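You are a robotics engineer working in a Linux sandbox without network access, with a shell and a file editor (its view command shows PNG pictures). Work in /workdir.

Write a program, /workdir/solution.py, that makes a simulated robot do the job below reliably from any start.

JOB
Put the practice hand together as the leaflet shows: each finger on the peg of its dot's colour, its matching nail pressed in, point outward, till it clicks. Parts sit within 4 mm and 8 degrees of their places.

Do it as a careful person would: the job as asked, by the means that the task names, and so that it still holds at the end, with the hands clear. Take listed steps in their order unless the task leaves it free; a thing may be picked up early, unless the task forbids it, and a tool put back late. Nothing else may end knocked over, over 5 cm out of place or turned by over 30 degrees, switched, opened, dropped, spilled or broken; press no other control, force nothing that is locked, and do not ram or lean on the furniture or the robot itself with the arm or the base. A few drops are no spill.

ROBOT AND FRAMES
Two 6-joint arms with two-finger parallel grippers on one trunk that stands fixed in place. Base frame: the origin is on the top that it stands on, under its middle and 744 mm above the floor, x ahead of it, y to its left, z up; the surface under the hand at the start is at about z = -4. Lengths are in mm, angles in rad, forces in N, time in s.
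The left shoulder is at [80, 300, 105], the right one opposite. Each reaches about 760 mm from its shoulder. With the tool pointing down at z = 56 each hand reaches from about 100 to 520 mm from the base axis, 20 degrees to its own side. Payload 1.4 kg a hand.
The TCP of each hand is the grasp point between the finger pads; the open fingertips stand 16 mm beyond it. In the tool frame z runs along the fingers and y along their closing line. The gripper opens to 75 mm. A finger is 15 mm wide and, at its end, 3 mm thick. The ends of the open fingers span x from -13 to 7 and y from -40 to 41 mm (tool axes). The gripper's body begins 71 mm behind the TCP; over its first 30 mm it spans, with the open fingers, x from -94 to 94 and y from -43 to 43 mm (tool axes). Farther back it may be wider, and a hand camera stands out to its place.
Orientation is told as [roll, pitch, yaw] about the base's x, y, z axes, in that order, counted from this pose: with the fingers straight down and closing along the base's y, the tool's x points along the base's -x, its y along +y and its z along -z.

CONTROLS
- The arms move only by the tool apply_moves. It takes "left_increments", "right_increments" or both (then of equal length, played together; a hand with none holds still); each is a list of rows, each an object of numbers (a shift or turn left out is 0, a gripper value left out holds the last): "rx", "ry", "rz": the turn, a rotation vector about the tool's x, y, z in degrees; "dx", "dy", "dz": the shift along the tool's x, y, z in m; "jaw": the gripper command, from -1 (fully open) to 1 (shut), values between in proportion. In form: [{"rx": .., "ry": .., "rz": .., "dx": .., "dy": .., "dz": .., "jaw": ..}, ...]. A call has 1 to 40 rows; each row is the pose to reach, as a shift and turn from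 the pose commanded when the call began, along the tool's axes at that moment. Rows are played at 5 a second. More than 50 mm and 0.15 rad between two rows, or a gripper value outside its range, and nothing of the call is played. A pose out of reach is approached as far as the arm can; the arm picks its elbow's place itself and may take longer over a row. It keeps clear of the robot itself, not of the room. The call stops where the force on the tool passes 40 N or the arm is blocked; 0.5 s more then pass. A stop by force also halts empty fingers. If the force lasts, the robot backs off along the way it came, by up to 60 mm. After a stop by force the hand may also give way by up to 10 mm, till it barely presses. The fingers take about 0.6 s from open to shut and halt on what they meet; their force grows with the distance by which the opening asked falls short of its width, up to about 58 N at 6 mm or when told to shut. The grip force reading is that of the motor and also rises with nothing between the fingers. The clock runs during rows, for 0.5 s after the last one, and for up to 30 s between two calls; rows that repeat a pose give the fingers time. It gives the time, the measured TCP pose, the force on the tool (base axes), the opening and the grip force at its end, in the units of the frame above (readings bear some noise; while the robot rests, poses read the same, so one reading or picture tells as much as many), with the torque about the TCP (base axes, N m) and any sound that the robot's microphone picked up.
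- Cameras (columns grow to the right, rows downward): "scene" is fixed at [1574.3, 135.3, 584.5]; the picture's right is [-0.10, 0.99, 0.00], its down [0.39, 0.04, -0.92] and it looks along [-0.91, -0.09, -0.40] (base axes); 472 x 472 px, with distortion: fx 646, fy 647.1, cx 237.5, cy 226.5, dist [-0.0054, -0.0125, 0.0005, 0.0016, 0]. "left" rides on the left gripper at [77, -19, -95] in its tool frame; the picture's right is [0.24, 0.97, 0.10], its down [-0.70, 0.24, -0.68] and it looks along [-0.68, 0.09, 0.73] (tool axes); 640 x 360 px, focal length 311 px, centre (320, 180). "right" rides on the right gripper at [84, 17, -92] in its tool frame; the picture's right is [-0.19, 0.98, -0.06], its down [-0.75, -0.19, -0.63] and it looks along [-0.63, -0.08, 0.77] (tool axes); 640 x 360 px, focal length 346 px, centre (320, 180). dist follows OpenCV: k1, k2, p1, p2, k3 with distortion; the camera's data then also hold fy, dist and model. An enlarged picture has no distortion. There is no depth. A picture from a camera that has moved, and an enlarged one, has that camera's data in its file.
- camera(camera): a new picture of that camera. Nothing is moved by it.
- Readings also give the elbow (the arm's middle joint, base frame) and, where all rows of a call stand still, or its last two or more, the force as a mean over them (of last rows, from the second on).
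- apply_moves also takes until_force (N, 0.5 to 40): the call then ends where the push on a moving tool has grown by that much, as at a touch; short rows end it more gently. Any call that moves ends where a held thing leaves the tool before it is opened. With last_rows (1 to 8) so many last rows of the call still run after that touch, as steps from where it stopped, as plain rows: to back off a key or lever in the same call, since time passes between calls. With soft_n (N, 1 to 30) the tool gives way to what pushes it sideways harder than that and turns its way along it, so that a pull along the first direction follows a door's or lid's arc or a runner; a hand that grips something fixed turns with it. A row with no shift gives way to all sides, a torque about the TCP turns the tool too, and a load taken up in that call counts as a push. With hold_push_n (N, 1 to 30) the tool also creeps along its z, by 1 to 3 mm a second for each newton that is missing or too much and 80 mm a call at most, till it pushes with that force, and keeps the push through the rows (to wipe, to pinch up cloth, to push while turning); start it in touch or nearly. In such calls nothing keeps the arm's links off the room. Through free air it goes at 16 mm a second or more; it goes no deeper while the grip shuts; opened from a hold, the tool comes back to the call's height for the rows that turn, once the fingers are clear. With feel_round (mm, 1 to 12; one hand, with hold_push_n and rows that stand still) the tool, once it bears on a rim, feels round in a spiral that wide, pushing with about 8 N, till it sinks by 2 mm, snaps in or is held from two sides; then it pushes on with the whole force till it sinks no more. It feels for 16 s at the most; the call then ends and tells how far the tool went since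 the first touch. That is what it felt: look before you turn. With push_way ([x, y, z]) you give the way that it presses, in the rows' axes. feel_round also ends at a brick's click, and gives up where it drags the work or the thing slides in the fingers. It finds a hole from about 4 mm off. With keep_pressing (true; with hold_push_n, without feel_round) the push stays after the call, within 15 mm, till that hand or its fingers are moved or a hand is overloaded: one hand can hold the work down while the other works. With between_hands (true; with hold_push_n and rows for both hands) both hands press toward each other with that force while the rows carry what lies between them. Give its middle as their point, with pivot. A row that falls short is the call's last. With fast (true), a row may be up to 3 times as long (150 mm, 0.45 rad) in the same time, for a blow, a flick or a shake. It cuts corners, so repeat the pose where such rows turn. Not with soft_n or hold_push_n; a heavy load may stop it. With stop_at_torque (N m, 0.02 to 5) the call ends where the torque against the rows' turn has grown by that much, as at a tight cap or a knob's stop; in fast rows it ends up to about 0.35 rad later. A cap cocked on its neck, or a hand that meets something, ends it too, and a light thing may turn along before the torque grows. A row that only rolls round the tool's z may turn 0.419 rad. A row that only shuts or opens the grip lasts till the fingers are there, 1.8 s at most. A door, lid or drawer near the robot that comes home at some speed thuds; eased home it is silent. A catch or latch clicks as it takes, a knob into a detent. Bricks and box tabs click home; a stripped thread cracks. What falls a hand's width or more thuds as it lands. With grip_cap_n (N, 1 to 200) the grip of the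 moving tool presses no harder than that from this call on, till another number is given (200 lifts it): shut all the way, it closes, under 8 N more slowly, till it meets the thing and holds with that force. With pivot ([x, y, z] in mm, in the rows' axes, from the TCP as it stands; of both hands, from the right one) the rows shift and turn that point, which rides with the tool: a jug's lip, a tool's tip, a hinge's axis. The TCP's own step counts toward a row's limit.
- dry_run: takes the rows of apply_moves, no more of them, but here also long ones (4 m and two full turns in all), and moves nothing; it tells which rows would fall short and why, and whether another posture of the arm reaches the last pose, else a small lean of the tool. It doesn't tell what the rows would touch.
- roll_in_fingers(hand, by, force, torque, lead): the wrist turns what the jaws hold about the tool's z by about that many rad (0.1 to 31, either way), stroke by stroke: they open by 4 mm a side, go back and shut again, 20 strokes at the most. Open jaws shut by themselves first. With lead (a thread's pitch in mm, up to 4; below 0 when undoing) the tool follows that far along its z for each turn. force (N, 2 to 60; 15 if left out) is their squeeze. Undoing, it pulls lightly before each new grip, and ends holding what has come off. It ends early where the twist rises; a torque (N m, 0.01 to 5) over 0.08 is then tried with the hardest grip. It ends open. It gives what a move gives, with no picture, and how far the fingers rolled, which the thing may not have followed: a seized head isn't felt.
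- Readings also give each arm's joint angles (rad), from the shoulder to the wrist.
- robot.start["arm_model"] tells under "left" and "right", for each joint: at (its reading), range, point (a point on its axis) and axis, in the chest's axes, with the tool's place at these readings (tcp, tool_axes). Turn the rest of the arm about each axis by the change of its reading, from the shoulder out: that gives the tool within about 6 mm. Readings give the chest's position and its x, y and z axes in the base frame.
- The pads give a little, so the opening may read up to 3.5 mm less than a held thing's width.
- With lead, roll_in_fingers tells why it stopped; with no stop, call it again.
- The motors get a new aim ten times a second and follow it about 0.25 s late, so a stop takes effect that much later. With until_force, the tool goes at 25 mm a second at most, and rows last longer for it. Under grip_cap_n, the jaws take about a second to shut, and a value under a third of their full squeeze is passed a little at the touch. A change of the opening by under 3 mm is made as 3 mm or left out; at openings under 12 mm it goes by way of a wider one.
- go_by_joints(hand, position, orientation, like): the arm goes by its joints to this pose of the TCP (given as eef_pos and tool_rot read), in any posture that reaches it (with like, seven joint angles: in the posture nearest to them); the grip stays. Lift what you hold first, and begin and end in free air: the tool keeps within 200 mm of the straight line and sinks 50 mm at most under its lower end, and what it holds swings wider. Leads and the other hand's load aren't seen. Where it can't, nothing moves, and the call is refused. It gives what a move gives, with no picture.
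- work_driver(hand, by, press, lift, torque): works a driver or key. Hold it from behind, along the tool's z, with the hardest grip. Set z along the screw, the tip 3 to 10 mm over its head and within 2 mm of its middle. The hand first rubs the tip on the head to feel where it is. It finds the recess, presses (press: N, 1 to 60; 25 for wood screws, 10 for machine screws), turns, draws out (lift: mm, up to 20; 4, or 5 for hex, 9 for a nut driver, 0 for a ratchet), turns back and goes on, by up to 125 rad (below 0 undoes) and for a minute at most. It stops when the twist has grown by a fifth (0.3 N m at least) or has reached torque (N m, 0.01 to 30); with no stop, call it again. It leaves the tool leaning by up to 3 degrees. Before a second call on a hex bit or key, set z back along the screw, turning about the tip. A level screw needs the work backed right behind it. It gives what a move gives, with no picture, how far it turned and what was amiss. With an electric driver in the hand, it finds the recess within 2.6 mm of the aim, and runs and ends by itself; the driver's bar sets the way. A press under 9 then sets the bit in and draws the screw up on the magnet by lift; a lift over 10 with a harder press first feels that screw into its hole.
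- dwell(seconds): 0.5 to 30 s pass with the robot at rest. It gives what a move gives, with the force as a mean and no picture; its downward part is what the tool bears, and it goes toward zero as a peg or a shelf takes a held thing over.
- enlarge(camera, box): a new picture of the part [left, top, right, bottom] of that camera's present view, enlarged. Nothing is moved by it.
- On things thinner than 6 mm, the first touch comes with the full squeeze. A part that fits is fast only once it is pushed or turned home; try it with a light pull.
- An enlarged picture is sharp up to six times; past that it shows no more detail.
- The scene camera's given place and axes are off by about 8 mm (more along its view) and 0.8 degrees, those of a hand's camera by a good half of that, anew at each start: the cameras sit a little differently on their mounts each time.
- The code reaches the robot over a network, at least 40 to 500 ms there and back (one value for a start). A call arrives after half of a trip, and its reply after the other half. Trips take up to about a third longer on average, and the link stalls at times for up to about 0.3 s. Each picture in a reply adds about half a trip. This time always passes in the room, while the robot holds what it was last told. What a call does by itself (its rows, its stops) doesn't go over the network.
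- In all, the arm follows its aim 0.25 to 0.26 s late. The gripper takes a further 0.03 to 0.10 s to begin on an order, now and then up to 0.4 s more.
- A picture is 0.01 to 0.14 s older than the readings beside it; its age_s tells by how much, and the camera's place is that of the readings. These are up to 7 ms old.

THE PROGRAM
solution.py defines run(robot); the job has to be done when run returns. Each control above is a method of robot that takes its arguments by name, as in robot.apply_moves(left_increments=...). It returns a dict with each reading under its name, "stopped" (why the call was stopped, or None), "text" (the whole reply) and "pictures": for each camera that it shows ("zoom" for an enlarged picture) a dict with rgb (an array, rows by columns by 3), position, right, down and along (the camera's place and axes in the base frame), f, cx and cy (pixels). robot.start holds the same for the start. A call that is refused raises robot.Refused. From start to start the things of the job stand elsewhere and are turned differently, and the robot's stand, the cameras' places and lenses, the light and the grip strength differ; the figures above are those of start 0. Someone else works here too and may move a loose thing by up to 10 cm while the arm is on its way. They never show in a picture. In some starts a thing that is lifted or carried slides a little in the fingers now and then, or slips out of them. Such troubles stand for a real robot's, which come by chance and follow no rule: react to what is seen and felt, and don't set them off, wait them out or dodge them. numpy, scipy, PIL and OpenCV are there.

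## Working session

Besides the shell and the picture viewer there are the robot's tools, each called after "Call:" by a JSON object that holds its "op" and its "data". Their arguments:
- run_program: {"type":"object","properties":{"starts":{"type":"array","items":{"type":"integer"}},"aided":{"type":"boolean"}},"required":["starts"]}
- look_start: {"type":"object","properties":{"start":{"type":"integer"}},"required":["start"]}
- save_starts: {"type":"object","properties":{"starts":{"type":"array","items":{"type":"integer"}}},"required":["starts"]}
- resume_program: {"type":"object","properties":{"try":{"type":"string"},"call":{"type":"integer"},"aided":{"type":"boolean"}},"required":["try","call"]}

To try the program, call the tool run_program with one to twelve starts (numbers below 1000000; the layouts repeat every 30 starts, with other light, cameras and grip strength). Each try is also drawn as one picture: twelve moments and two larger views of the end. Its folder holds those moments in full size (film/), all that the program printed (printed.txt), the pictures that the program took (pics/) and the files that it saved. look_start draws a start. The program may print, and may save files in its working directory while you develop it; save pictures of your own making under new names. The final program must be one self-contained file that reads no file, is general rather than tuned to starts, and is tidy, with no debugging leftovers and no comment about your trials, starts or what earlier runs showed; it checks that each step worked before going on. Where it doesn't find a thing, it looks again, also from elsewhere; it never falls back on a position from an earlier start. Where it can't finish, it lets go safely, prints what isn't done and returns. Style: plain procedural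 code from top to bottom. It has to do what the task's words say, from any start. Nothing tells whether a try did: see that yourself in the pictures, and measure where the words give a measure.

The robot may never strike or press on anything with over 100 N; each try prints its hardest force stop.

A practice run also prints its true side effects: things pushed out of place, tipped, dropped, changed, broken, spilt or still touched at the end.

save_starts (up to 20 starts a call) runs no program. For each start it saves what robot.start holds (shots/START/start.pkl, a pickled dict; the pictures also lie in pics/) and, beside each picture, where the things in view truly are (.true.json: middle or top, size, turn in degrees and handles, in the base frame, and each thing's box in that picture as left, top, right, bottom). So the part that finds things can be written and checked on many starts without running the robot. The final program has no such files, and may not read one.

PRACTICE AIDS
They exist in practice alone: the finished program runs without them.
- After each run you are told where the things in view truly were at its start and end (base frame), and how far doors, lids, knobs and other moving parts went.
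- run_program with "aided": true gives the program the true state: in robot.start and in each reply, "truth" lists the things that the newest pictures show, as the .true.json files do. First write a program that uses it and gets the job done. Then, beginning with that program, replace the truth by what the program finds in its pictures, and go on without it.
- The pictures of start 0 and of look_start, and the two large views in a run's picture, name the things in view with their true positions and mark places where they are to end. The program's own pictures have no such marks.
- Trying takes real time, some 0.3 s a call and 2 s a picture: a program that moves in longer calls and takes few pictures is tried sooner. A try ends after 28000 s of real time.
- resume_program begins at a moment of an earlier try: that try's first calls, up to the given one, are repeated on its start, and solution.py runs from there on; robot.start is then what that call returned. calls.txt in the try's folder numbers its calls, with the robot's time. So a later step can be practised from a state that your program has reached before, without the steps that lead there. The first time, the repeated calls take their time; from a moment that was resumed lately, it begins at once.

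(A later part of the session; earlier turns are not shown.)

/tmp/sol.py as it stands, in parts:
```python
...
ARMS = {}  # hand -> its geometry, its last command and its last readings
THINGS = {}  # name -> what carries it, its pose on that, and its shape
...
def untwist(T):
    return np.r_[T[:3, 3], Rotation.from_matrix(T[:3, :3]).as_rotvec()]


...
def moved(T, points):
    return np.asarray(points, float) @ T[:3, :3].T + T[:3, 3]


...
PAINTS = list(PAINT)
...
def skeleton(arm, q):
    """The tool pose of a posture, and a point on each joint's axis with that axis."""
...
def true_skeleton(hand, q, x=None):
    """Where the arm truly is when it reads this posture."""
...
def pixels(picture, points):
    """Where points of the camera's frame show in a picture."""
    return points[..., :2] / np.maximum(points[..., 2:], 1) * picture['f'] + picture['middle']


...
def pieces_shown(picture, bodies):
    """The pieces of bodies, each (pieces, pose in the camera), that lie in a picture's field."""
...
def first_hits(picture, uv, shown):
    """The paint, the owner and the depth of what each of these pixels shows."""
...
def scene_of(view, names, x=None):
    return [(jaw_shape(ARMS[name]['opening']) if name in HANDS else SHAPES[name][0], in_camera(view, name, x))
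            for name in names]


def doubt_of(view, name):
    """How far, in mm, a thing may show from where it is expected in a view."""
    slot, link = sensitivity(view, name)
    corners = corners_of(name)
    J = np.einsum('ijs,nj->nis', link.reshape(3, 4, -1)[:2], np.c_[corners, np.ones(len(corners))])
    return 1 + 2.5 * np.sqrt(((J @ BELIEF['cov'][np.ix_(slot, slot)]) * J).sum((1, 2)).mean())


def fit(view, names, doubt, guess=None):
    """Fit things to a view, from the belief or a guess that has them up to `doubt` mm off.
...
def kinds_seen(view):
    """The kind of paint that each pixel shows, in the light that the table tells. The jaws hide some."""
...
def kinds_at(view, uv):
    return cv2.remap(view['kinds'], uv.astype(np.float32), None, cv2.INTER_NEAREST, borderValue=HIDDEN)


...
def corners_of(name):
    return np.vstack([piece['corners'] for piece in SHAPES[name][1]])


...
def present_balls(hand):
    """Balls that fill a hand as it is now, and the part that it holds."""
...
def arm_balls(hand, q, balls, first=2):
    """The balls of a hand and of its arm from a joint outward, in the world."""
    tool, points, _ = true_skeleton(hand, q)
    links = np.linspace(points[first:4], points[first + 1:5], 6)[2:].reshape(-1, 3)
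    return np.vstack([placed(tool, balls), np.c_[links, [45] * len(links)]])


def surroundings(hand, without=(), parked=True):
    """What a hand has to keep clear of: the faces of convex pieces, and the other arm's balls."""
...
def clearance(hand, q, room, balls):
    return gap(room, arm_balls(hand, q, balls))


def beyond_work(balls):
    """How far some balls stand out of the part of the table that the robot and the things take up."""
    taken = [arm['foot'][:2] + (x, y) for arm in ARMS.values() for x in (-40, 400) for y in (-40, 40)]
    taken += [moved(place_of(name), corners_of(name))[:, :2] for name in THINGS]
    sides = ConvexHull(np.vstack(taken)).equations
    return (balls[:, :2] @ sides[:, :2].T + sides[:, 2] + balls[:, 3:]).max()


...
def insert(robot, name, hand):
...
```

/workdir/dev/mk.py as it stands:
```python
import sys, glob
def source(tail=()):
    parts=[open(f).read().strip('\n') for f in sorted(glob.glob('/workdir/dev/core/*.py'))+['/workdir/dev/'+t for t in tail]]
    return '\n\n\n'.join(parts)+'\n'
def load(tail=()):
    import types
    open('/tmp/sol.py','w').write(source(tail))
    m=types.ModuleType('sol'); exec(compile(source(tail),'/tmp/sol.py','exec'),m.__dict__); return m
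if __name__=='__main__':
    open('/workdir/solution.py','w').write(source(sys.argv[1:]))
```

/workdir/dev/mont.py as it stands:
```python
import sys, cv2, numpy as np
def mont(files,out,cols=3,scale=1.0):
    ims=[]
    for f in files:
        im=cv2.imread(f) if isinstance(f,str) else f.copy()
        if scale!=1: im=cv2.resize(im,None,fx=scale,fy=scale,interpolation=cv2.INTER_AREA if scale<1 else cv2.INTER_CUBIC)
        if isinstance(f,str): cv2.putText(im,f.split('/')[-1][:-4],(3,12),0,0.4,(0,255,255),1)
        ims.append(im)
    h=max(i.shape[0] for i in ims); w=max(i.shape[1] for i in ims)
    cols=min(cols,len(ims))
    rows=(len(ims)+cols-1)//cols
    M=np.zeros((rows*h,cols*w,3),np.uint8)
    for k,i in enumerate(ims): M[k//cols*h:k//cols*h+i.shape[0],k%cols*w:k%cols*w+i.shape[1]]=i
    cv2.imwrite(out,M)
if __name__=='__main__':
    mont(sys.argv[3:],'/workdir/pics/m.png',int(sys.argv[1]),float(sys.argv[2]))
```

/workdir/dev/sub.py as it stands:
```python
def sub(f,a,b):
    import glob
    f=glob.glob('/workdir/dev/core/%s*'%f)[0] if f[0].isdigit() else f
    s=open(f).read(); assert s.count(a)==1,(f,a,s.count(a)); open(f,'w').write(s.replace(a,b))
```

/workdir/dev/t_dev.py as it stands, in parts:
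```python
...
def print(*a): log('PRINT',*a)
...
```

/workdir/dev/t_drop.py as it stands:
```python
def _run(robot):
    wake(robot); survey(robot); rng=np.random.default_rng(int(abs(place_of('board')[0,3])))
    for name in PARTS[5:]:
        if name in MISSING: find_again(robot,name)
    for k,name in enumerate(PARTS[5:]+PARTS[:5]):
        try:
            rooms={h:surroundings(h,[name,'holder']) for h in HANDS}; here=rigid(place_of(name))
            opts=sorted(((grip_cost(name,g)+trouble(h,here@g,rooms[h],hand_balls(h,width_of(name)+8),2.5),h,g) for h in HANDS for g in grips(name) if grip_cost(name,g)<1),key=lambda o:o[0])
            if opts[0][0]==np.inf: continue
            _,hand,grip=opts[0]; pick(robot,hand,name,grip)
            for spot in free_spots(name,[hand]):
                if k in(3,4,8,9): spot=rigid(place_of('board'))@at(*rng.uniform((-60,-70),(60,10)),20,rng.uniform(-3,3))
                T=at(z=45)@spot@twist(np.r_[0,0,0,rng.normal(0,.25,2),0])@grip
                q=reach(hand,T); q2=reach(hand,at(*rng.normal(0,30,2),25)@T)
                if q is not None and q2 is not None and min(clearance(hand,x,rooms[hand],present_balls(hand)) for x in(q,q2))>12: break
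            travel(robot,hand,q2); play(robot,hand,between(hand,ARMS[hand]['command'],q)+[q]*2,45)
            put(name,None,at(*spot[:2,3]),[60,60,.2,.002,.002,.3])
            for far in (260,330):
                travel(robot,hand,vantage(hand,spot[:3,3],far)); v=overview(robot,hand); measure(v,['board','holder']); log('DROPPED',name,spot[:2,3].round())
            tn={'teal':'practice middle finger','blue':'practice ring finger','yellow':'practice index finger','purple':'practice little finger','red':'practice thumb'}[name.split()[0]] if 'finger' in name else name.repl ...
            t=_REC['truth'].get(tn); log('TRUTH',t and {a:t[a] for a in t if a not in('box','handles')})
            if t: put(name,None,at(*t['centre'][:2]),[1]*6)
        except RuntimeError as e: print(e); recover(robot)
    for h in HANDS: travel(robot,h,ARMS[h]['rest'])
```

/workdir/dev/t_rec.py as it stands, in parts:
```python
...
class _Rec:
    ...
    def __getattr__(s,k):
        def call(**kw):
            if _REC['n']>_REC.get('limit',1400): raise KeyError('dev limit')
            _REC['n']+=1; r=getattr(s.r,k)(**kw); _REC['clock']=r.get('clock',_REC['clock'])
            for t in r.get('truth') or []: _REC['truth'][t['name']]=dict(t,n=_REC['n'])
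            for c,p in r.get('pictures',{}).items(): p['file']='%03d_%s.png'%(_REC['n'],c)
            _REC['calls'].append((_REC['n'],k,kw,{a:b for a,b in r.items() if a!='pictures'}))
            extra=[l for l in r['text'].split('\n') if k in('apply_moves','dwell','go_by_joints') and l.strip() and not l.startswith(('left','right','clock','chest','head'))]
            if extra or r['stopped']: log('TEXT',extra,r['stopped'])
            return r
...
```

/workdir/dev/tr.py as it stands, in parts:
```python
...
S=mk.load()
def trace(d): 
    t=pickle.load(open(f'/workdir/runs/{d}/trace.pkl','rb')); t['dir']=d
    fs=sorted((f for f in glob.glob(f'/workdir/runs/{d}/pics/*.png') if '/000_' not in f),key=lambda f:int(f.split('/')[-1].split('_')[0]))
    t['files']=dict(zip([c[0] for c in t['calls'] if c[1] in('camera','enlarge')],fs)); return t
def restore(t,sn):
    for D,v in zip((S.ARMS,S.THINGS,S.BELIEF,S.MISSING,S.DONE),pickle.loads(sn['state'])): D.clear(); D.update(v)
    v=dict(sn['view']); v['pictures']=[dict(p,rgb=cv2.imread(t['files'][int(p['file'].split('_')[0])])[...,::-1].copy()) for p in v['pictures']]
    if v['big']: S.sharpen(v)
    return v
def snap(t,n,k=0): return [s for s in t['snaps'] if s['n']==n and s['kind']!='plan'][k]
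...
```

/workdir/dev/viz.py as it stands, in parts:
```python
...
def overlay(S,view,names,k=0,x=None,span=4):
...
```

View /workdir/pics/m.png

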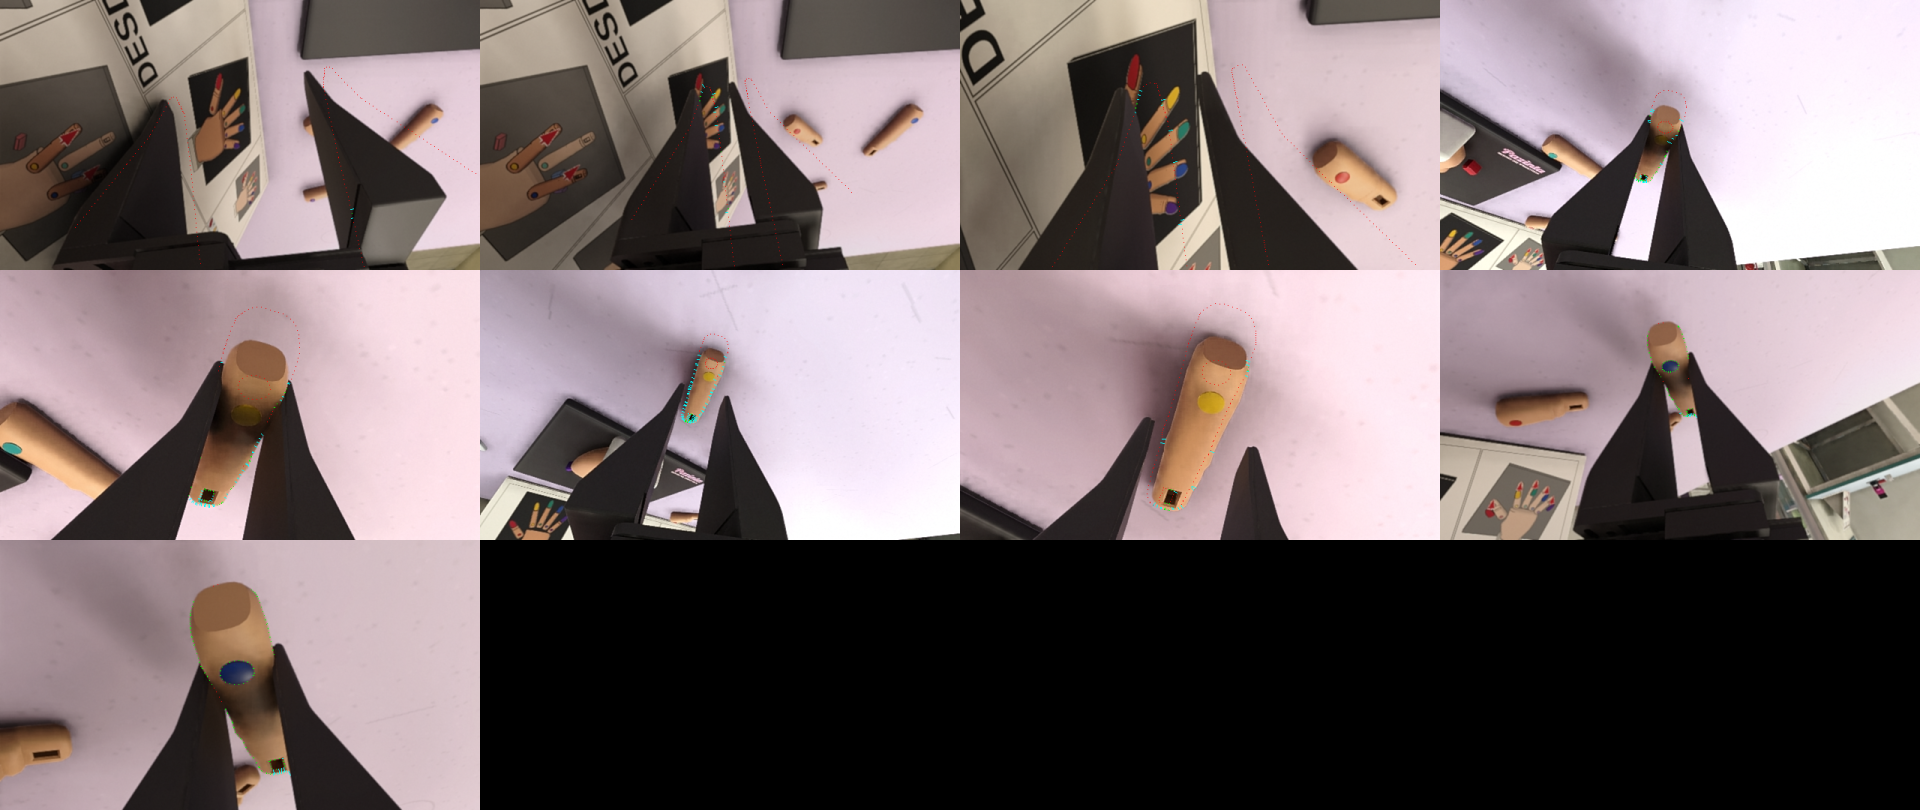

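```bash
cd /workdir && cat > dev/ident.py <<'E'
# colour evidence on fingers in every measure of some runs
import sys; sys.path.insert(0,'/workdir/dev')
from tr import *
TR={'teal':'middle finger','blue':'ring finger','yellow':'index finger','purple':'little finger','red':'thumb'}
out=[]
for d in sys.argv[2:]:
    t=trace(d)
    for sn in t['snaps']:
        if sn['kind']!='measure' or 'finger' not in sn['args'][0][0] or sn['n']>520: continue
        name=sn['args'][0][0]; v=restore(t,sn)
        x,cov,sh=S.fit(v,[name],min(S.doubt_of(v,name),25))
        if sh.get(name,0)<0.3: continue
        if 'kinds' not in v: v['kinds']=S.kinds_seen(v)
        picture,bodies=v['pictures'][0],S.scene_of(v,dict.fromkeys([name,*S.HANDS,*S.THINGS]),x)
        c=S.pixels(picture,S.moved(bodies[0][1],S.corners_of(name)))
        uv=np.stack(np.meshgrid(*np.linspace(c.min(0),c.max(0),90).T),-1)
        paint,owner,_=S.first_hits(picture,uv.reshape(-1,2),S.pieces_shown(picture,bodies))
        seen=S.kinds_at(v,uv).ravel(); own=(owner==0)&(seen!=S.HIDDEN); col=S.PAINTS.index(name.split()[0]); due=own&(paint==col)
        viv=np.isin(seen,S.VIVID)
        out.append((d,sn['n'],name,v['big'],S.THINGS[name]['parent'],sh[name],own.sum(),due.sum(),(due&(seen==col)).sum(),(due&viv&(seen!=col)).sum(),(own&~due&viv).sum()))
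pickle.dump(out,open(sys.argv[1],'wb'))
E
export OMP_NUM_THREADS=1; time (python3 dev/ident.py /tmp/i1.pkl 021_start{30,33,37,40,43} & sleep 1; python3 dev/ident.py /tmp/i2.pkl 021_start{46,49,51,55,57}; wait)
cat > /tmp/q.py <<'E'
import pickle,numpy as np
o=pickle.load(open('/tmp/i1.pkl','rb'))+pickle.load(open('/tmp/i2.pkl','rb'))
np.set_printoptions(precision=2,suppress=True,linewidth=200)
P=[0,2,10,50,90,98,100]
for big in (True,False):
    g=[r for r in o if r[3]==big and r[5]>0.8 and r[7]>20]
    A=np.array([r[5:] for r in g],float)
    print('big',big,len(g)); print(' share',np.percentile(A[:,0],P)); print(' due/own',np.percentile(A[:,2]/A[:,1],P)); print(' agree/due',np.percentile(A[:,3]/A[:,2],P)); print(' foreign/due',np.percentile(A[:,4]/A[:,2],P)); print(' stray/own %',np.percentile(100*A[:,5]/A[:,1],P))
for r in o:
    if r[5]>0.5 and (r[5]<0.8 or r[7]>20 and (r[8]<0.25*r[7] or r[9]>0.15*r[7])) and r[0][-2:] not in('57','30'): print(r[0][-2:],r[1],r[2][:4],int(r[3]),r[4],'%.2f'%r[5],*r[6:],end=' | ')
E
python3 /tmp/q.py
```

```text
big True 187
 share [0.82 0.92 0.95 0.99 1.   1.   1.  ]
 due/own [0.02 0.03 0.03 0.04 0.07 0.12 0.23]
 agree/due [0.44 0.58 0.66 0.83 0.98 1.   1.  ]
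 foreign/due [0.   0.   0.   0.   0.   0.03 0.05]
 stray/own % [0.   0.   0.   0.   0.26 0.82 2.74]
big False 353
 share [0.8  0.81 0.82 0.94 0.99 1.   1.  ]
 due/own [0.02 0.02 0.03 0.05 0.07 0.08 0.1 ]
 agree/due [0.   0.   0.   0.74 0.98 1.   1.  ]
 foreign/due [0.   0.   0.   0.   0.68 0.77 0.89]
 stray/own % [0.   0.   0.   0.   0.56 1.3  9.64]
33 108 teal 1 None 0.53 2853 71 0 0 45 | 33 123 teal 0 None 0.52 3965 195 0 0 146 | 33 128 teal 0 None 0.51 4128 215 0 0 0 | 33 144 teal 0 None 0.55 4031 203 0 0 136 | 33 165 teal 0 None 0.93 4365 223 0 0 0 | 33 173 teal 0 left 0.92 3606 205 0 0 0 | 33 176 teal 0 left 0.93 3609 207 3 0 0 | 33 194 teal 0 None 0.96 2528 73 0 0 0 | 33 201 teal 0 right 0.94 2476 70 0 0 0 | 33 204 teal 0 right 0.92 2418 68 0 0 0 | 33 206 teal 0 right 0.93 2421 68 0 0 0 | 33 210 teal 0 right 0.92 2429 68 0 0 0 | 33 222 teal 0 board 1.00 2310 77 17 0 0 | 33 226 blue 0 None 0.76 2552 73 61 0 3 | 33 238 blue 0 right 0.88 3639 259 59 0 0 | 33 301 blue 0 None 1.00 2792 83 0 0 0 | 33 308 blue 0 right 0.75 2969 73 0 0 0 | 33 311 blue 0 right 0.71 2926 74 0 0 0 | 33 313 blue 0 right 0.75 2933 74 0 0 0 | 33 317 blue 0 right 0.80 2946 72 0 0 0 | 37 153 teal 1 None 0.55 1217 93 0 3 0 | 37 189 teal 0 left 0.70 4050 248 200 0 0 | 37 320 purp 0 left 0.59 4055 330 289 0 28 | 37 372 red  0 left 0.81 4585 161 0 0 0 | 37 374 red  0 left 0.83 4584 160 0 0 0 | 37 378 red  0 left 0.81 4585 160 0 0 1 | 40 221 yell 0 right 0.81 3808 86 0 0 0 | 40 224 yell 0 right 0.82 3822 87 0 0 0 | 40 252 yell 0 right 0.79 4451 312 302 0 15 | 40 319 purp 0 right 0.79 4453 359 324 0 0 | 40 321 purp 0 right 0.78 4435 357 320 0 0 | 40 357 red  0 right 0.81 4707 170 0 0 0 | 40 359 red  0 right 0.81 4707 169 0 0 0 | 40 363 red  0 right 0.80 4704 169 2 0 0 | 43 119 teal 0 None 1.00 3302 92 17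 0 7 | 43 126 teal 0 right 0.89 3095 85 0 0 0 | 43 164 teal 0 right 0.92 3002 65 0 0 0 | 43 167 teal 0 right 0.72 3060 68 0 0 0 | 43 169 teal 0 right 0.80 3068 69 0 0 0 | 43 173 teal 0 right 0.80 3073 68 0 0 0 | 43 191 blue 0 None 1.00 3419 92 67 16 0 | 43 203 blue 0 left 0.89 4498 82 0 0 0 | 43 206 blue 0 left 0.91 4502 83 0 0 0 | 43 208 blue 0 left 0.90 4505 84 0 0 0 | 43 212 blue 0 left 0.93 4508 84 0 0 0 | 43 315 yell 0 right 0.74 4157 96 0 0 8 | 43 318 yell 0 right 0.56 4173 99 0 0 0 | 43 320 yell 0 right 0.60 4191 110 0 0 0 | 43 324 yell 0 right 0.63 4202 110 0 0 0 | 43 393 red  0 left 0.75 5254 188 0 0 0 | 43 396 red  0 left 0.71 5244 190 0 0 0 | 43 421 red  0 right 0.76 4877 154 0 0 0 | 43 424 red  0 right 0.81 4892 153 0 0 0 | 43 426 red  0 right 0.80 4875 151 0 0 0 | 43 430 red  0 right 0.87 4901 152 0 0 0 | 46 112 yell 1 None 0.73 1067 9 0 0 0 | 46 173 yell 1 None 0.72 1075 17 0 2 0 | 46 207 teal 0 None 0.98 3934 72 2 0 0 | 46 214 teal 0 left 0.83 3503 65 0 0 0 | 46 217 teal 0 left 0.91 3511 65 0 0 0 | 46 341 blue 0 right 0.80 3975 255 205 6 0 | 46 343 blue 0 right 0.79 3974 255 206 9 0 | 46 347 blue 0 right 0.78 3975 255 206 7 0 | 46 480 red  0 None 0.97 5132 139 0 0 0 | 46 487 red  0 right 0.70 4708 136 0 0 0 | 46 490 red  0 right 0.76 4703 137 0 0 0 | 49 52 yell 1 None 0.56 2100 155 0 36 55 | 49 75 yell 1 None 0.59 1789 103 0 18 51 | 49 87 yell 1 None 0.62 3277 116 0 21 55 | 49 110 yell 1 None 0.64 4875 200 0 45 82 | 49 123 yell 1 None 0.61 2849 106 0 9 56 | 49 134 yell 1 None 0.67 2417 106 0 24 53 | 49 329 blue 0 left 0.91 3706 94 5 0 0 | 49 332 blue 0 left 0.92 3707 94 4 0 0 | 49 467 purp 0 left 0.90 3792 165 0 0 0 | 49 470 purp 0 left 0.85 3790 165 0 0 0 | 51 117 teal 0 None 1.00 971 76 0 0 0 | 51 124 teal 0 left 0.59 3104 70 0 0 0 | 51 127 teal 0 left 0.77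 3086 70 0 0 0 | 51 145 teal 0 None 0.98 3413 80 0 0 0 | 51 152 teal 0 right 0.83 3229 68 0 0 0 | 51 155 teal 0 right 0.82 3237 70 0 0 0 | 51 157 teal 0 right 0.83 3242 70 0 0 0 | 51 161 teal 0 right 0.83 3255 71 0 0 0 | 51 197 blue 0 left 0.59 3782 261 204 4 3 | 51 308 yell 0 left 0.87 3991 112 0 0 0 | 51 311 yell 0 left 0.75 3991 112 0 0 0 | 51 451 yell 1 board 0.69 614 0 0 0 0 | 55 107 teal 0 None 0.79 3432 78 0 0 0 | 55 114 teal 0 left 0.78 3290 78 0 0 0 | 55 117 teal 0 left 0.80 3179 71 0 0 0 | 55 119 teal 0 left 0.81 3180 72 0 0 0 | 55 123 teal 0 left 0.86 3180 72 0 0 0 | 55 155 red  1 None 0.67 465 0 0 0 0 | 55 165 blue 0 None 0.92 4760 117 0 0 47 | 55 172 blue 0 right 0.89 4171 107 0 0 26 | 55 175 blue 0 right 0.84 4153 107 0 0 0 | 55 177 blue 0 right 0.86 4159 107 0 0 0 | 55 181 blue 0 right 0.91 4158 108 0 0 0 | 55 210 yell 0 left 0.80 4084 271 270 0 26 | 55 213 yell 0 left 0.79 4072 275 267 0 250 | 55 215 yell 0 left 0.78 4071 277 268 0 252 | 55 248 purp 0 left 0.77 3832 164 0 0 0 | 55 251 purp 0 left 0.74 3840 164 0 0 0 | 55 253 purp 0 left 0.76 3844 167 0 0 0 | 55 257 purp 0 left 0.82 3846 166 0 0 0 | 55 318 red  0 right 0.81 4803 177 0 0 0 | 55 321 red  0 right 0.71 4774 177 0 0 0 | 55 323 red  0 right 0.77 4776 174 0 0 0 | 55 327 red  0 right 0.72 4779 174 0 0 0 | 55 351 red  1 board 0.80 1689 0 0 0 0 | 
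real	5m54.947s
user	9m50.856s
sys	0m52.886s
```

```bash
cd /workdir && L(){ awk -v a=$2 -v b=$3 '$1>=a && $1<=b' runs/$1/log.txt | sed -E 's/ +/ /g; s/\[ /[/g; s/-0\. /0 /g; s/ 0\. / 0 /g' | cut -d' ' -f2,4- | cut -c1-${4:-150}; }; declare -f L > dev/L.sh; L 021_start37 290 322; echo ....; L 021_start37 425 530 | grep -v find
```

```text
290 measure l puf:99 cam [0. 0 -0.] [-0.2 0.4 0 0 0. 0 ]
293 lower 18.0 +0 [0.3 -1. -0.6] [0.1 -0.2 0.1] lag [4. 9. -6. 3. 2. -2.]
295 measure l puf:96 cam [0 -0.1 0.1] [0 -0.4 0 0 0 0. ]
298 lower 0.0 +0 [1.2 0.5 0.8] [0.1 -0.1 0 ] lag [0 8. 1. -4. 4. 3.]
302 measure l puf:83 cam [0 0 -0.] [0.8 0.3 -0.2 -0.1 0.1 0 ]
302 STEP insert purple finger left [0.1 -15.3 4.7] p0 r0 k0 r
305 measure l puf:87 cam [0. 0 -0.] [0 0.2 0.2 0 -0.1 0.1]
307 measure l puf:87 bob:94 blf:96 tef:97 yef:96 cam [-0.1 0 -0.1] [0 0.1 0.1 0 0 0 ]
309 lower 21.6 +0 [-0.6 -0.4 0 ] [0.1 -0.2 0.2] lag [3. 12. -8. 2. 1. 3.]
311 measure l puf:86 bob:95 blf:95 tef:97 yef:96 cam [0.1 -0.2 0.4] [0 0.1 0.1 0 0 0 ]
314 lower 12.6 +0 [0.1 -0.2 0.6] [0 -0.2 -0.1] lag [2. 15. -13. 8. 0 -1.]
315 press 0 11.1 [-0.3 -0.6 11.2] [0.1 -0.5 0 ] F [2.9, -2.6, 6.7] 16.0 rel [-0.7 -0.2 11.1 -0.5 0.1 0 ]
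316 press 4 10.3 [0.3 -0.4 10.4] [0.3 -0.5 -0.1] F [-1.5, 1.3, 6.8] 16.0 rel [-0.3 -0.6 10.3 -0.4 0.3 0.1]
316 PRINT the purple finger has not gone into its seat
317 STEP insert purple finger left [0.1 -15.6 4.3] p0 r0 k0 r
320 measure l puf:59 NOT purple finger cam [0. 0 0.] [0 0 0. 0 0 -0.]
320 choose purple finger True [0.1 -17.5 4.7] p-2 r0 k0 r
322 measure l puf:86 bob:95 blf:97 tef:98 yef:97 cam [0 0.1 0 ] [0. 0 0. 0 0 0.]
....
426 lower 15.3 +0 [0.5 0.2 -0.5] [0.1 0.1 -0.1] lag [-2. -13. 19. -14. 3. -7.]
428 measure r ten:89 bob:99 blf:100 puf:99 tef:99 yef:92 cam [0 -0.2 0.2] [0. 0 0.1 0.1 0 0. ]
431 lower 6.3 +0 [-0.2 -0.2 0.1] [0.1 -0.1 0.1] lag [-4. -10. 11. -10. 8. -2.]
432 press 0 4.0 [0.1 -0.3 4. ] [-0.1 -0.2 0.2] F [4.6, 3.0, 2.0] 14.6 rel [-0.3 -0.2 4. -0.2 -0.1 -0.2]
433 press 4 2.5 [0. -0.6 2.5] [-0.3 -0.3 0.2] F [1.7, 1.6, 4.7] 14.6 rel [-0.5 -0.1 2.5 -0.3 -0.3 -0.2]
434 press 11 -0.5 [-0.1 -1. -0.5] [0 -0.1 0.3] F [0.7, 0.7, 11.7] 14.6 rel [-0.9 0.1 -0.5 0 0 -0.3]
435 press 18 -2.9 [-0.1 -1.5 -2.9] [0.2 0 0.3] F [0.7, 0.0, 14.9] 14.6 rel [-1.6 0.1 -2.9 0.1 0.2 -0.3]
436 press 24 -4.3 [-0.4 -1.6 -4.3] [0.3 0.1 0.2] F [-0.4, 0.9, 22.3] 14.6 rel [-1.6 0.4 -4.3 0.1 0.3 -0.2]
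437 press 29 -6.7 [-2. -2.5 -6.7] [0.5 0.3 0.3] F [0.2, 0.6, 24.5] 14.6 rel [-2.6 2. -6.6 0.4 0.5 -0.2]
439 press 3 0.5 [-0.2 -0.7 0.5] [-0.2 0.2 0.4] F [-1.0, -0.1, 2.0] 14.6 rel [-0.6 0.2 0.5 0.3 -0.2 -0.4]
444 measure r ten:95 bob:98 blf:97 puf:99 tef:100 yef:96 cam [0. 0.1 -0.1] [0.4 -0.5 1.3 0.3 0.1 0.1]
444 PRINT the teal nail is not home yet
444 STEP push_home teal nail left [0.45 0.5 1.28 0.01 0 0. ]
449 measure l ten:97 bob:100 blf:97 tef:100 yef:93 cam [0 0 0.2] [0. 0.2 0.3 0.2 -0.3 0 ]
454 lower 4.6 +1 [-0.3 0.3 -1.8] [0.1 0 -0.1] lag [0. -2. -7. 4. 0 1.]
455 press 0 2.1 [0.3 -0.5 2.1] [0.2 -0.2 -0.1] F [-0.9, 0.2, 0.4] 3.4 rel 
456 press 4 1.4 [0.3 0 1.4] [0.2 -0.2 0.1] F [-0.6, 0.5, 2.2] 3.4 rel 
457 press 11 -0.3 [-0.6 -0.3 -0.3] [0.1 0.1 -0.1] F [-2.4, 1.2, 9.2] 3.4 rel 
458 TEXT ['heard: snap'] None
458 press 18 -2.4 [-0.6 0.4 -2.4] [-0.1 0.2 0 ] F [-1.0, 0.9, 15.9] 3.4 snap rel 
459 press 3 -0.6 [-1. -1. -0.6] [0.2 0.2 0 ] F [-5.6, 3.5, -0.3] 3.4 rel 
463 measure l ten:74 bob:99 blf:97 tef:99 yef:96 cam [0 0.2 0 ] [0 -0.1 1.5 -1.3 -0.5 0.3]
463 SEATED teal nail [0 -0.1 1.5 -1.3 -0.5 0.3] 1
463 STEP pick blue nail right [0. -2.7 7.4] p-16 r0 k0 t holder
468 measure r bln:99 cam [0.1 0.1 -0.2] [0.1 -0.8 0 0 0 0.4]
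471 lower 18.0 +0 [0.2 0.1 0 ] [0.1 0 0. ] lag [2. 2. 8. -6. 3. 2.]
473 measure r bln:99 cam [0. 0.1 -0.1] [0 -0.3 0 0 0. 0 ]
480 lower 0.0 +4 [-0.5 -0.2 -0.9] [0.1 0 -0.2] lag [0 0 -4. 1. -2. 0.]
484 measure r bln:98 cam [0 0 0.] [0.6 0.5 0.7 0.2 -0.3 0 ]
484 STEP insert blue nail right [-0.1 -3.6 6.1] p-16 r0 k0 t
488 measure r bln:88 cam [0 0 -0.] [0. -0.2 0.3 0.2 -0.5 0.2]
490 measure r bln:86 bob:97 blf:98 puf:99 ref:91 tef:98 yef:97 ten:92 cam [0 0 0.2] [0. -0.1 0.2 -0.1 -0.3 0 ]
492 lower 15.3 +0 [-0.4 -1.1 -0.4] [-0.4 -0.3 -0.1] lag [4. 6. 3. -8. -5. -1.]
494 measure r bln:89 bob:98 blf:100 puf:99 ref:92 tef:88 yef:98 ten:95 cam [-0.1 0 0 ] [0. -0.1 0.2 -0.1 0 -0.1]
499 lower 6.3 +2 [0. 0.4 -0.2] [0 0.2 0 ] lag [1. 5. -1. 4. 4. 3.]
500 press 0 5.2 [0.5 0.8 5.2] [0.1 0.3 0 ] F [0.7, 0.3, 3.1] 13.9 rel [0.9 -0.4 5.2 -0.3 -0.1 0.1]
501 press 4 3.3 [0.4 0.4 3.3] [0.3 0 0 ] F [-0.6, -0.8, 6.1] 13.9 rel [0.5 -0.2 3.3 0 -0.3 0 ]
502 press 11 -0.1 [-2.1 1. -0.1] [0.1 -0.4 -0.3] F [-1.1, -1.4, 11.0] 13.9 rel [0.4 2.3 -0.1 0.4 0 0.3]
503 TEXT ['heard: snap'] None
503 press 18 -3.5 [-3.1 1. -3.5] [0. -0.7 -0.5] F [0.1, 0.3, 17.1] 13.9 snap rel [0.2 3.4 -3.5 0.7 0.1 0.4]
504 press 3 0.4 [0 0.9 0.4] [0.2 0.2 -0.1] F [0.5, 0.5, 5.0] 13.9 rel [0.9 0.2 0.4 -0.2 -0.1 0.2]
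505 PRINT the right arm stopped: out of reach
507 STEP insert blue nail right [-0.1 -3.3 5.5] p-16 r-1 k0 t
510 measure r bln:0 NOT blue nail cam [0. 0 0.] [0. 0 0. 0 0 -0.]
510 choose blue nail False [-0.1 -3.3 5.5] p-16 r-1 k0 t
510 PRINT the blue nail does not show in the jaws
511 STEP set_down blue nail right [-0.1 -3.3 5.5] p-16 r-1 k0 t [143. 53. 1. 9. -15. -116.]
520 lower 2.0 +4 [-0.3 2.2 1.6] [-0.6 0.3 0.1] lag [-1. 23. 6. 15. -6. 3.]
521 press 1 3.3 [0 2. 3.3] [-0.6 0.2 0.1] F [-1.0, 0.2, 7.3] 21.8 rel [16.6 248.5 -15.9 0.8 21.3 166.2]
522 PRINT the right arm stopped: out of reach
524 STEP set_down blue nail right [-0.1 -3.3 5.5] p-16 r-1 k0 t [103. 32. 1. 15. -4. -32.]
529 lower 2.0 +0 [-0.5 -0.5 -1.3] [0.1 0.2 0 ] lag [2. 7. -3. -1. 0 4.]
530 press 1 -2.2 [1. 0.5 -2.2] [0.1 0.2 0 ] F [0.0, -3.4, 0.6] 30.9 rel [-15.2 280.3 -21.7 10.6 -14. -106.5]
```

```bash
cd /workdir && cat > /tmp/q.py <<'E'
import sys; sys.path.insert(0,'/workdir/dev')
from tr import *
for d in ['021_start%d'%s for s in (30,33,37,40,43,46,49,51,55,57)]:
    t=trace(d)
    for c in t['calls']:
        if 'out of reach' in c[3]['text'] or c[3]['stopped']:
            h=c[3].get('hand'); print(d,c[0],[l for l in c[3]['text'].split('\n') if 'reach' in l or 'stopped' in l],c[3]['cmd'],c[3]['q'],c[3][h+'_grip_width'])
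E
python3 /tmp/q.py | cut -c1-420; grep -n -B3 -A28 "^def press_in\|^def seat_in\|^def insert" dev/core_v1/80*.py | head -90
```

```text
021_start37 505 ["right hand out of reach, approached as far as the arm can: row 1 (row 1: the arm can't take that pose from this posture; short by 0.0 mm and 0.052 rad)"] [ 0.94  0.47  1.47  1.1  -0.25  1.96] [ 0.94  0.44  1.46  1.08 -0.28  1.96] 21.8
021_start37 522 ["right hand out of reach, approached as far as the arm can: row 1 (row 1: the arm can't take that pose from this posture; short by 0.0 mm and 0.052 rad)"] [ 1.24  0.38  1.6   1.12  0.02 -1.72] [ 1.25  0.35  1.59  1.11  0.03 -1.72] 30.9
021_start37 577 ['stopped in row 6 (right hand): the held thing left the tool; the commanded pose is now the measured one'] [ 0.64  0.7   0.83  1.57 -0.   -0.96] [ 0.64  0.7   0.84  1.56 -0.   -0.96] 0.0
021_start43 238 ['stopped in row 6 (left hand): the held thing left the tool; the commanded pose is now the measured one'] [-0.2   0.52  1.21  1.42  0.01  0.22] [-0.2   0.53  1.23  1.4   0.01  0.22] 0.0
021_start49 627 ['stopped in row 16 (left hand): the force on the tool passed its limit at 40 N (the readings are from after the stop); the commanded pose is now the measured one'] [ 0.23  1.19  0.28  1.03 -0.52  1.57] [ 0.23  1.05  0.36  1.07 -0.48  1.42] 75.1
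108-    return SOUNDS.count('snap') - SOUNDS.count('pop')
109-
110-
111:def press_in(robot, hand, name, goal):
112-    """Press harder and harder till a finger is down or a nail clicks, and ease off. Did it go down?"""
113-    nail, before, seat = name.endswith('nail'), clicks(), seat_pose(name)[:3, 3]
114-    for force in (0, 4, 11, 18, 24, 29):
115-        height = press(robot, hand, goal, seat, force)
116-        if force == 4 and height > 7:
117-            return False
118-        if clicks() > before if nail else force > 4 and height < 0.5:
119-            break
120-    return press(robot, hand, goal, seat, 3 if nail else 1) < 3 or clicks() > before
121-
122-
123:def insert(robot, hand, name):
124-    nail, before = name.endswith('nail'), clicks()
125-    rim = size_of(name) * (TAB_LENGTH if nail else PEG_HEIGHT)
126-    travel(robot, hand, aim(hand, at(z=HOVER) @ seat_pose(name) @ np.linalg.inv(local_pose(name))))
127-    for tries in range(5):
128-        check_hold(robot, hand, name)
129-        lower(robot, hand, line_up(robot, hand, name), (rim + 16, rim + 10))
130-        goal = at(*CHANCE.normal(0, 0.3 * tries, 2)) @ line_up(robot, hand, name)
131-        lower(robot, hand, goal, (rim + 6, rim + 3, rim + 1), (0.6, 0.6, 3))
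132-        if press_in(robot, hand, name, goal):
133-            break
134-        rise(robot, hand)
135-    else:
136-        raise RuntimeError('the %s does not go into its seat' % name)
137-    set_jaws(robot, hand, width_of(name) + (7 if nail else 3))
138-    put(name, *seat_of(name), [.7, .7, 1, .02, .03, .03])
139-    rise(robot, hand)
140-    set_jaws(robot, hand, 50)
141-    if name not in look_at_board(robot, hand, name):
142-        miss(name)
143-    if clicks() > before or not nail:
144-        DONE.add(name)
145-
146-
147-def push_home(robot, hand, name, grip):
148-    """Press from above on a nail that stands in its slot but has not clicked."""
149-    def goal():
150-        return seat_pose(name) @ at(*(0, -1, NAIL_TOP * size_of(name)) - moved(grip, (0, 0, JAW_TIP))) @ grip
151-
```

```bash
cd /workdir && . dev/L.sh; cat > /tmp/q.py <<'E'
import sys; sys.path.insert(0,'/workdir/dev')
from tr import *
t=trace('021_start37'); restore(t,snap(t,494))
for c in t['calls']:
    if c[1]=='apply_moves' and 'jaw' in list(c[2].values())[0][0]:
        h=c[3]['hand']; p=[x for x in t['calls'][:c[0]-1] if x[3].get('hand')==h][-1][3]
        e=[np.linalg.norm(S.untwist(np.linalg.solve(S.skeleton(S.ARMS[h],c[3]['cmd'])[0],S.skeleton(S.ARMS[h],q)[0]))[3:]) for q in (p['q'],c[3]['q'])]
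        if max(e)>0.035: print(c[0],np.round(e,4).tolist(),'reach' in c[3]['text'])
E
sed -i "s/h=c\[3\]\['hand'\]; p=\[x/h=c[3]['hand']; p=([c]+[x/; s/==h\]\[-1\]/==h])[-1]/" /tmp/q.py; python3 /tmp/q.py; grep -E "leaflet|lel" runs/021_start49/log.txt | grep -v "False" | head -12 | cut -c1-130;  L 021_start49 560 660 | grep -v -E "find.*False|measure . (tef|blf|yef|puf|ref)" | cut -c1-120
```

```text
505 [0.0572, 0.063] True
522 [0.0596, 0.0614] True
   2    0.8   measure l lel:92  cam [ 6.8 -1.6 -3. ] 
   4    2.2   measure l lel:90  cam [-0.  -0.1  0.1] 
   7    3.6   measure l lel:97  cam [ 0.1 -0.  -0. ] 
  27   17.9   find l leaflet True lel:27 (None, array([576.,   2.,  -0.,  -0.,   0., -96.]))
  39   36.9   find l leaflet True lel:15 (None, array([581.,   7.,  -0.,  -0.,   0., -95.]))
  52   56.5   measure r lel:71  cam [0.  0.  0.1] [ 0.1 -0.  -0.   0.  -0.   0. ]
  63   66.4   find r leaflet True lel:33 (None, array([575.,   6.,  -0.,  -0.,  -0., -95.]))
  75   83.8   measure l lel:85  cam [-0.1 -0.2  0.3] [ 0.4 -0.2  0.   0.  -0.  -0.1]
  87  100.4   measure l lel:79  cam [0.  0.  0.1] [-0.  0. -0. -0. -0.  0.]
  99  115.8   measure r lel:90  cam [ 0.  -0.2 -0. ] [-0.2  0.1  0.   0.  -0.   0. ]
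 123  142.2   measure l lel:66  cam [ 0. -0. -0.] [ 0. -0.  0. -0.  0.  0.]
 146  162.5   measure r lel:96  cam [0. 0. 0.] [ 0.  0. -0.  0.  0.  0.]
561 lower 0.0 +0 [-0.1 0.1 -0.3] [-0.1 0.1 -0.2] lag [-2. 6. 4. -7. 1. 1.]
565 STEP insert red finger left [-0.1 -14.6 4.3] p0 r0 k0 r
572 lower 21.1 +0 [-1.1 0.6 -1.4] [-0.2 0.1 0 ] lag [-2. 5. 1. -6. 1. 2.]
577 lower 12.1 +0 [-0.1 -0.4 0.4] [0.2 0.1 0 ] lag [-3. 7. 0 -5. 4. 0.]
578 press 0 0.9 [-0.3 -1.1 0.8] [0.2 0.4 0.1] F [0.0, -0.4, -0.4] 20.1 rel [-0.4 1.1 0.9 0.4 0.2 -0.1]
579 press 4 -0.1 [-0.1 0.1 -0.1] [0.1 0 0.1] F [-1.0, -0.1, 4.6] 20.1 rel [0.2 0 -0.1 0 0.1 -0.1]
580 press 11 -0.8 [-0.3 0 -0.8] [0.1 -0.1 0.1] F [-1.2, -0.4, 11.5] 20.1 rel [0.3 0.1 -0.8 -0.1 0.1 -0.1]
581 press 1 0.3 [-0.6 -1.3 0.3] [0.1 0.1 0.3] F [0.1, 0.2, 2.7] 20.1 rel [-0.3 1.4 0.3 0.1 0.1 -0.3]
586 SEATED red finger [0.4 0.9 -0.3 -0.4 0.2 -0.1] 0
586 STEP look_for teal nail 0
599 STEP look_for teal nail 1
611 measure l lel:75 cam [0. 0 0.] [0 0 0 0 0 0.]
611 STEP look_for teal nail 2
624 measure r bob:46 NOT board cam [0. 0 -0.] [0. 0 0. 0 0 0.]
624 measure r lel:66 cam [0. 0 -0.] [0. 0 0 0 0 -0.]
624 STEP look_for teal nail 3
627 TEXT ['stops so far: 1, the hardest at 40 N', 'stopped in row 16 (left hand): the force on the tool passed its limit
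627 PRINT the left arm stopped: stopped in row 16 (left hand): the force on the tool passed its limit at 40 N (the readi
628 TEXT ['stops so far: 1, the hardest at 40 N'] None
629 TEXT ['stops so far: 1, the hardest at 40 N'] None
629 STEP look_for teal nail 4
630 TEXT ['stops so far: 1, the hardest at 40 N'] None
631 TEXT ['stops so far: 1, the hardest at 40 N'] None
641 measure l bob:99 cam [0 0 0.1] [-0.3 0.2 0 0 0 -0.2]
641 measure l lel:90 cam [0 0 0.] [0. 0 0 0 0 -0.]
641 find l teal nail True ten:0 (None, array([179., -148., 1., -37., -26., -105.]))
641 find l red nail True ren:93 (None, array([253., -164., 1., 11., -13., -98.]))
641 STEP pick teal nail right [-1.4 -3.4 5.6] p-22 r-38 k14 t None
642 TEXT ['stops so far: 1, the hardest at 40 N'] None
643 TEXT ['stops so far: 1, the hardest at 40 N'] None
644 TEXT ['stops so far: 1, the hardest at 40 N'] None
646 measure r ten:25 NOT teal nail cam [0 0 0.] [0 0 0 0 0 0.]
646 PRINT the teal nail is not where it was
647 TEXT ['stops so far: 1, the hardest at 40 N'] None
647 STEP look_for teal nail 0
648 TEXT ['stops so far: 1, the hardest at 40 N'] None
649 TEXT ['stops so far: 1, the hardest at 40 N'] None
659 measure r bob:65 cam [-0.1 -0.4 0.1] [-0.3 -0.1 0 0 0 0.1]
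659 measure r lel:84 cam [0. 0 0.] [0. 0 0 0 0 -0.]
659 measure r ren:2 NOT red nail cam [0. 0 0.] [0 0 0. 0 0 0.]
659 measure r ten:39 NOT teal nail cam [0. 0 0.] [0 0 0. 0 0 -0.]
659 find r blue nail True bln:92 (None, array([283., -220., 1., 11., -13., -102.]))
659 find r yellow nail True yen:76 (None, array([333., -184., 1., 10., -14., -107.]))
659 STEP look_for teal nail 1
660 TEXT ['stops so far: 1, the hardest at 40 N'] None
```

```bash
cd /workdir && sed -i "s/'chest','head'))/'chest','head','stops so'))/" dev/t_rec.py; grep -E "holder|hoh" runs/021_start49/log.txt | head -14 | cut -c1-130; cat > /tmp/q.py <<'E'
import sys; sys.path.insert(0,'/workdir/dev')
from tr import *
t=trace('021_start49'); v=restore(t,snap(t,624))
c=t['calls'][626][3]; T,p,_=S.true_skeleton('left',c['q']); print(T[:3],p, c['left_wrist_force']); print(S.clearance('left',c['q'],S.surroundings('left'),S.present_balls('left')),S.beyond_work(S.arm_balls('left',c['q'],S.present_balls('left'))))
ims=[cv2.imread('runs/021_start49/pics/000_scene.png')]
for n in (27,39,52,599,611):
    v=restore(t,[s for s in t['snaps'] if s['n']==n and s['kind']!='plan'][-1]); ims.append(cv2.resize(viz.overlay(S,v,[x for x in ['holder'] if x in S.THINGS]),(840,472),interpolation=cv2.INTER_AREA))
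mont(ims,'pics/m.png',3,0.7)
E
python3 /tmp/q.py
```

```text
  27   17.9   find l holder True hoh:100 (None, array([ 248., -181.,   -0.,    0.,   -0.,   72.]))
  52   56.5   measure r hoh:100  cam [0.  0.3 0. ] [ 0.   0.1 -0.  -0.  -0.   0.2]
  63   66.4   find r holder False hoh:18 
  87  100.4   measure l hoh:99  cam [-0.1  0.7 -0.4] [ 0.2 -0.  -0.   0.  -0.   0.1]
  99  115.8   measure r hoh:96  cam [-0.4 -0.4 -0.1] [ 0.1 -0.1 -0.  -0.  -0.   0.1]
 110  125.0   measure r hoh:99  cam [-0.1  0.1 -0.1] [ 0.1 -0.   0.   0.   0.   0. ]
 123  142.2   find l holder False hoh:0 
 134  149.0   find l holder False hoh:37 
 146  162.5   measure r hoh:96  cam [ 0.2 -0.  -0. ] [ 0.1  0.  -0.  -0.   0.   0. ]
 157  169.0   measure r hoh:61  cam [0. 0. 0.] [ 0.1 -0.   0.   0.   0.  -0. ]
 181  196.9   measure l hoh:100  cam [-0.1  0.1 -0.1] [-0.  0. -0. -0. -0. -0.]
 193  209.7   measure r hoh:99  cam [ 0.  -0.1 -0.1] [ 0.   0.1  0.  -0.  -0.   0. ]
 204  215.8   measure r hoh:100  cam [-0. -0.  0.] [-0. -0. -0.  0. -0.  0.]
 217  230.9   measure r hoh:77  cam [-0.2  0.1 -0. ] [-0.  0. -0.  0. -0.  0.]
[[ -0.15  -0.78   0.61 679.07]
 [ -0.94  -0.07  -0.32 330.52]
 [  0.29  -0.63  -0.72 109.51]] [[ 56.26 300.66 107.9 ]
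 [ 75.72 305.28 108.09]
 [299.09 358.51 238.46]
 [541.77 416.16 276.32]
 [583.94 426.06 216.37]
 [583.94 426.06 216.37]] [-10.5, -3.1, -2.0]
50.54608561709472 64.4515452106121
```

View /workdir/pics/m.png

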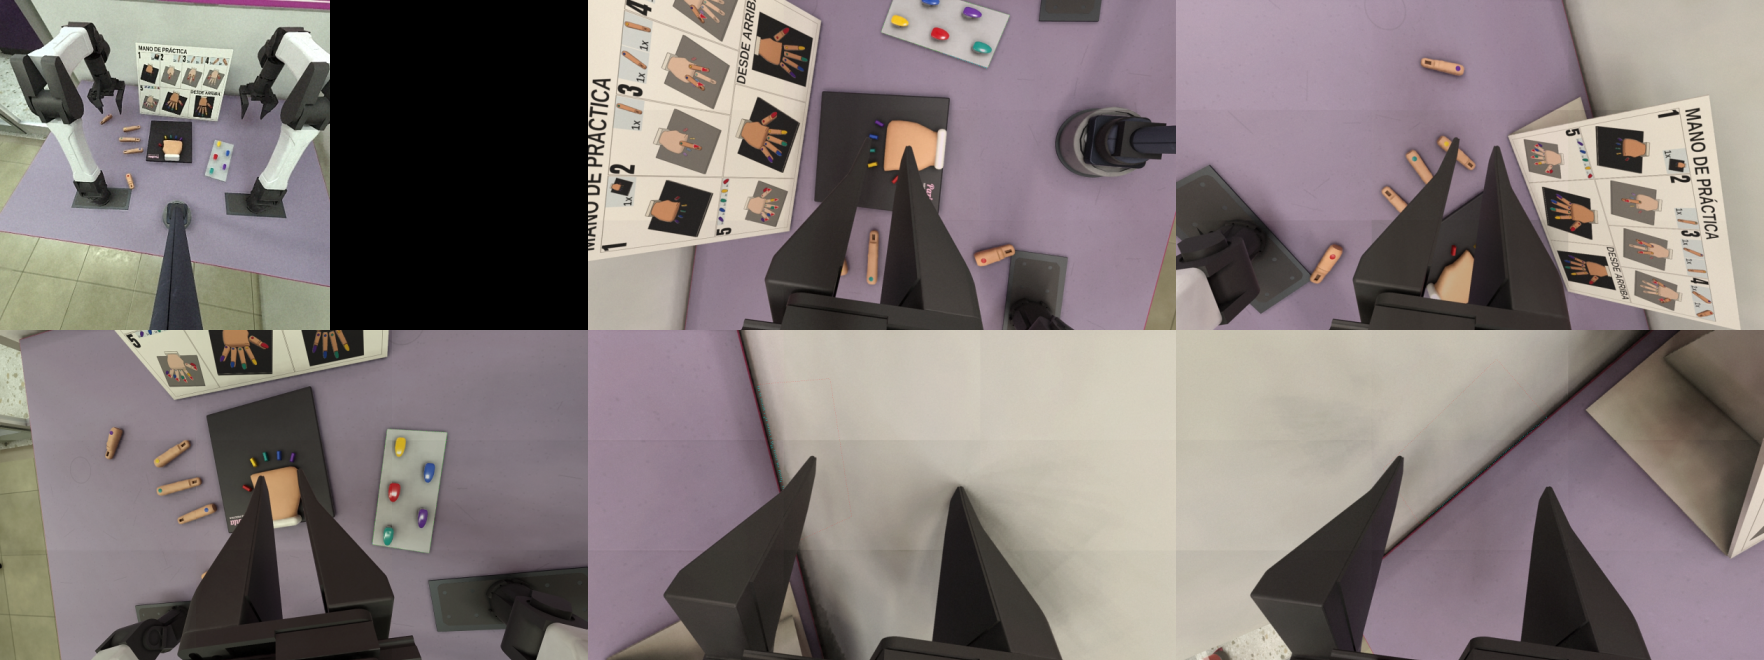

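```bash
cd /workdir && grep -E "holder True" runs/021_start49/log.txt | cut -c1-110; python3 - <<'E'
import sys; sys.path.insert(0,'dev')
from mont import mont
import cv2
ims=[]
for s in range(30):
    im=cv2.imread(f'shots/{s}/pics/000_scene.png'); im=cv2.resize(im,(320,int(320*im.shape[0]/im.shape[1])),interpolation=cv2.INTER_AREA); cv2.putText(im,str(s),(3,18),0,.6,(0,255,255),2); ims.append(im)
mont(ims,'pics/m.png',6,1)
E
```

```text
  27   17.9   find l holder True hoh:100 (None, array([ 248., -181.,   -0.,    0.,   -0.,   72.]))
 451  454.2   find l holder True hoh:0 (None, array([760., 322.,   0.,  -0.,   0.,  -6.]))
 683  709.9   find l holder True hoh:1 (None, array([ 246., -183.,    0.,    0.,    0.,   73.]))
```

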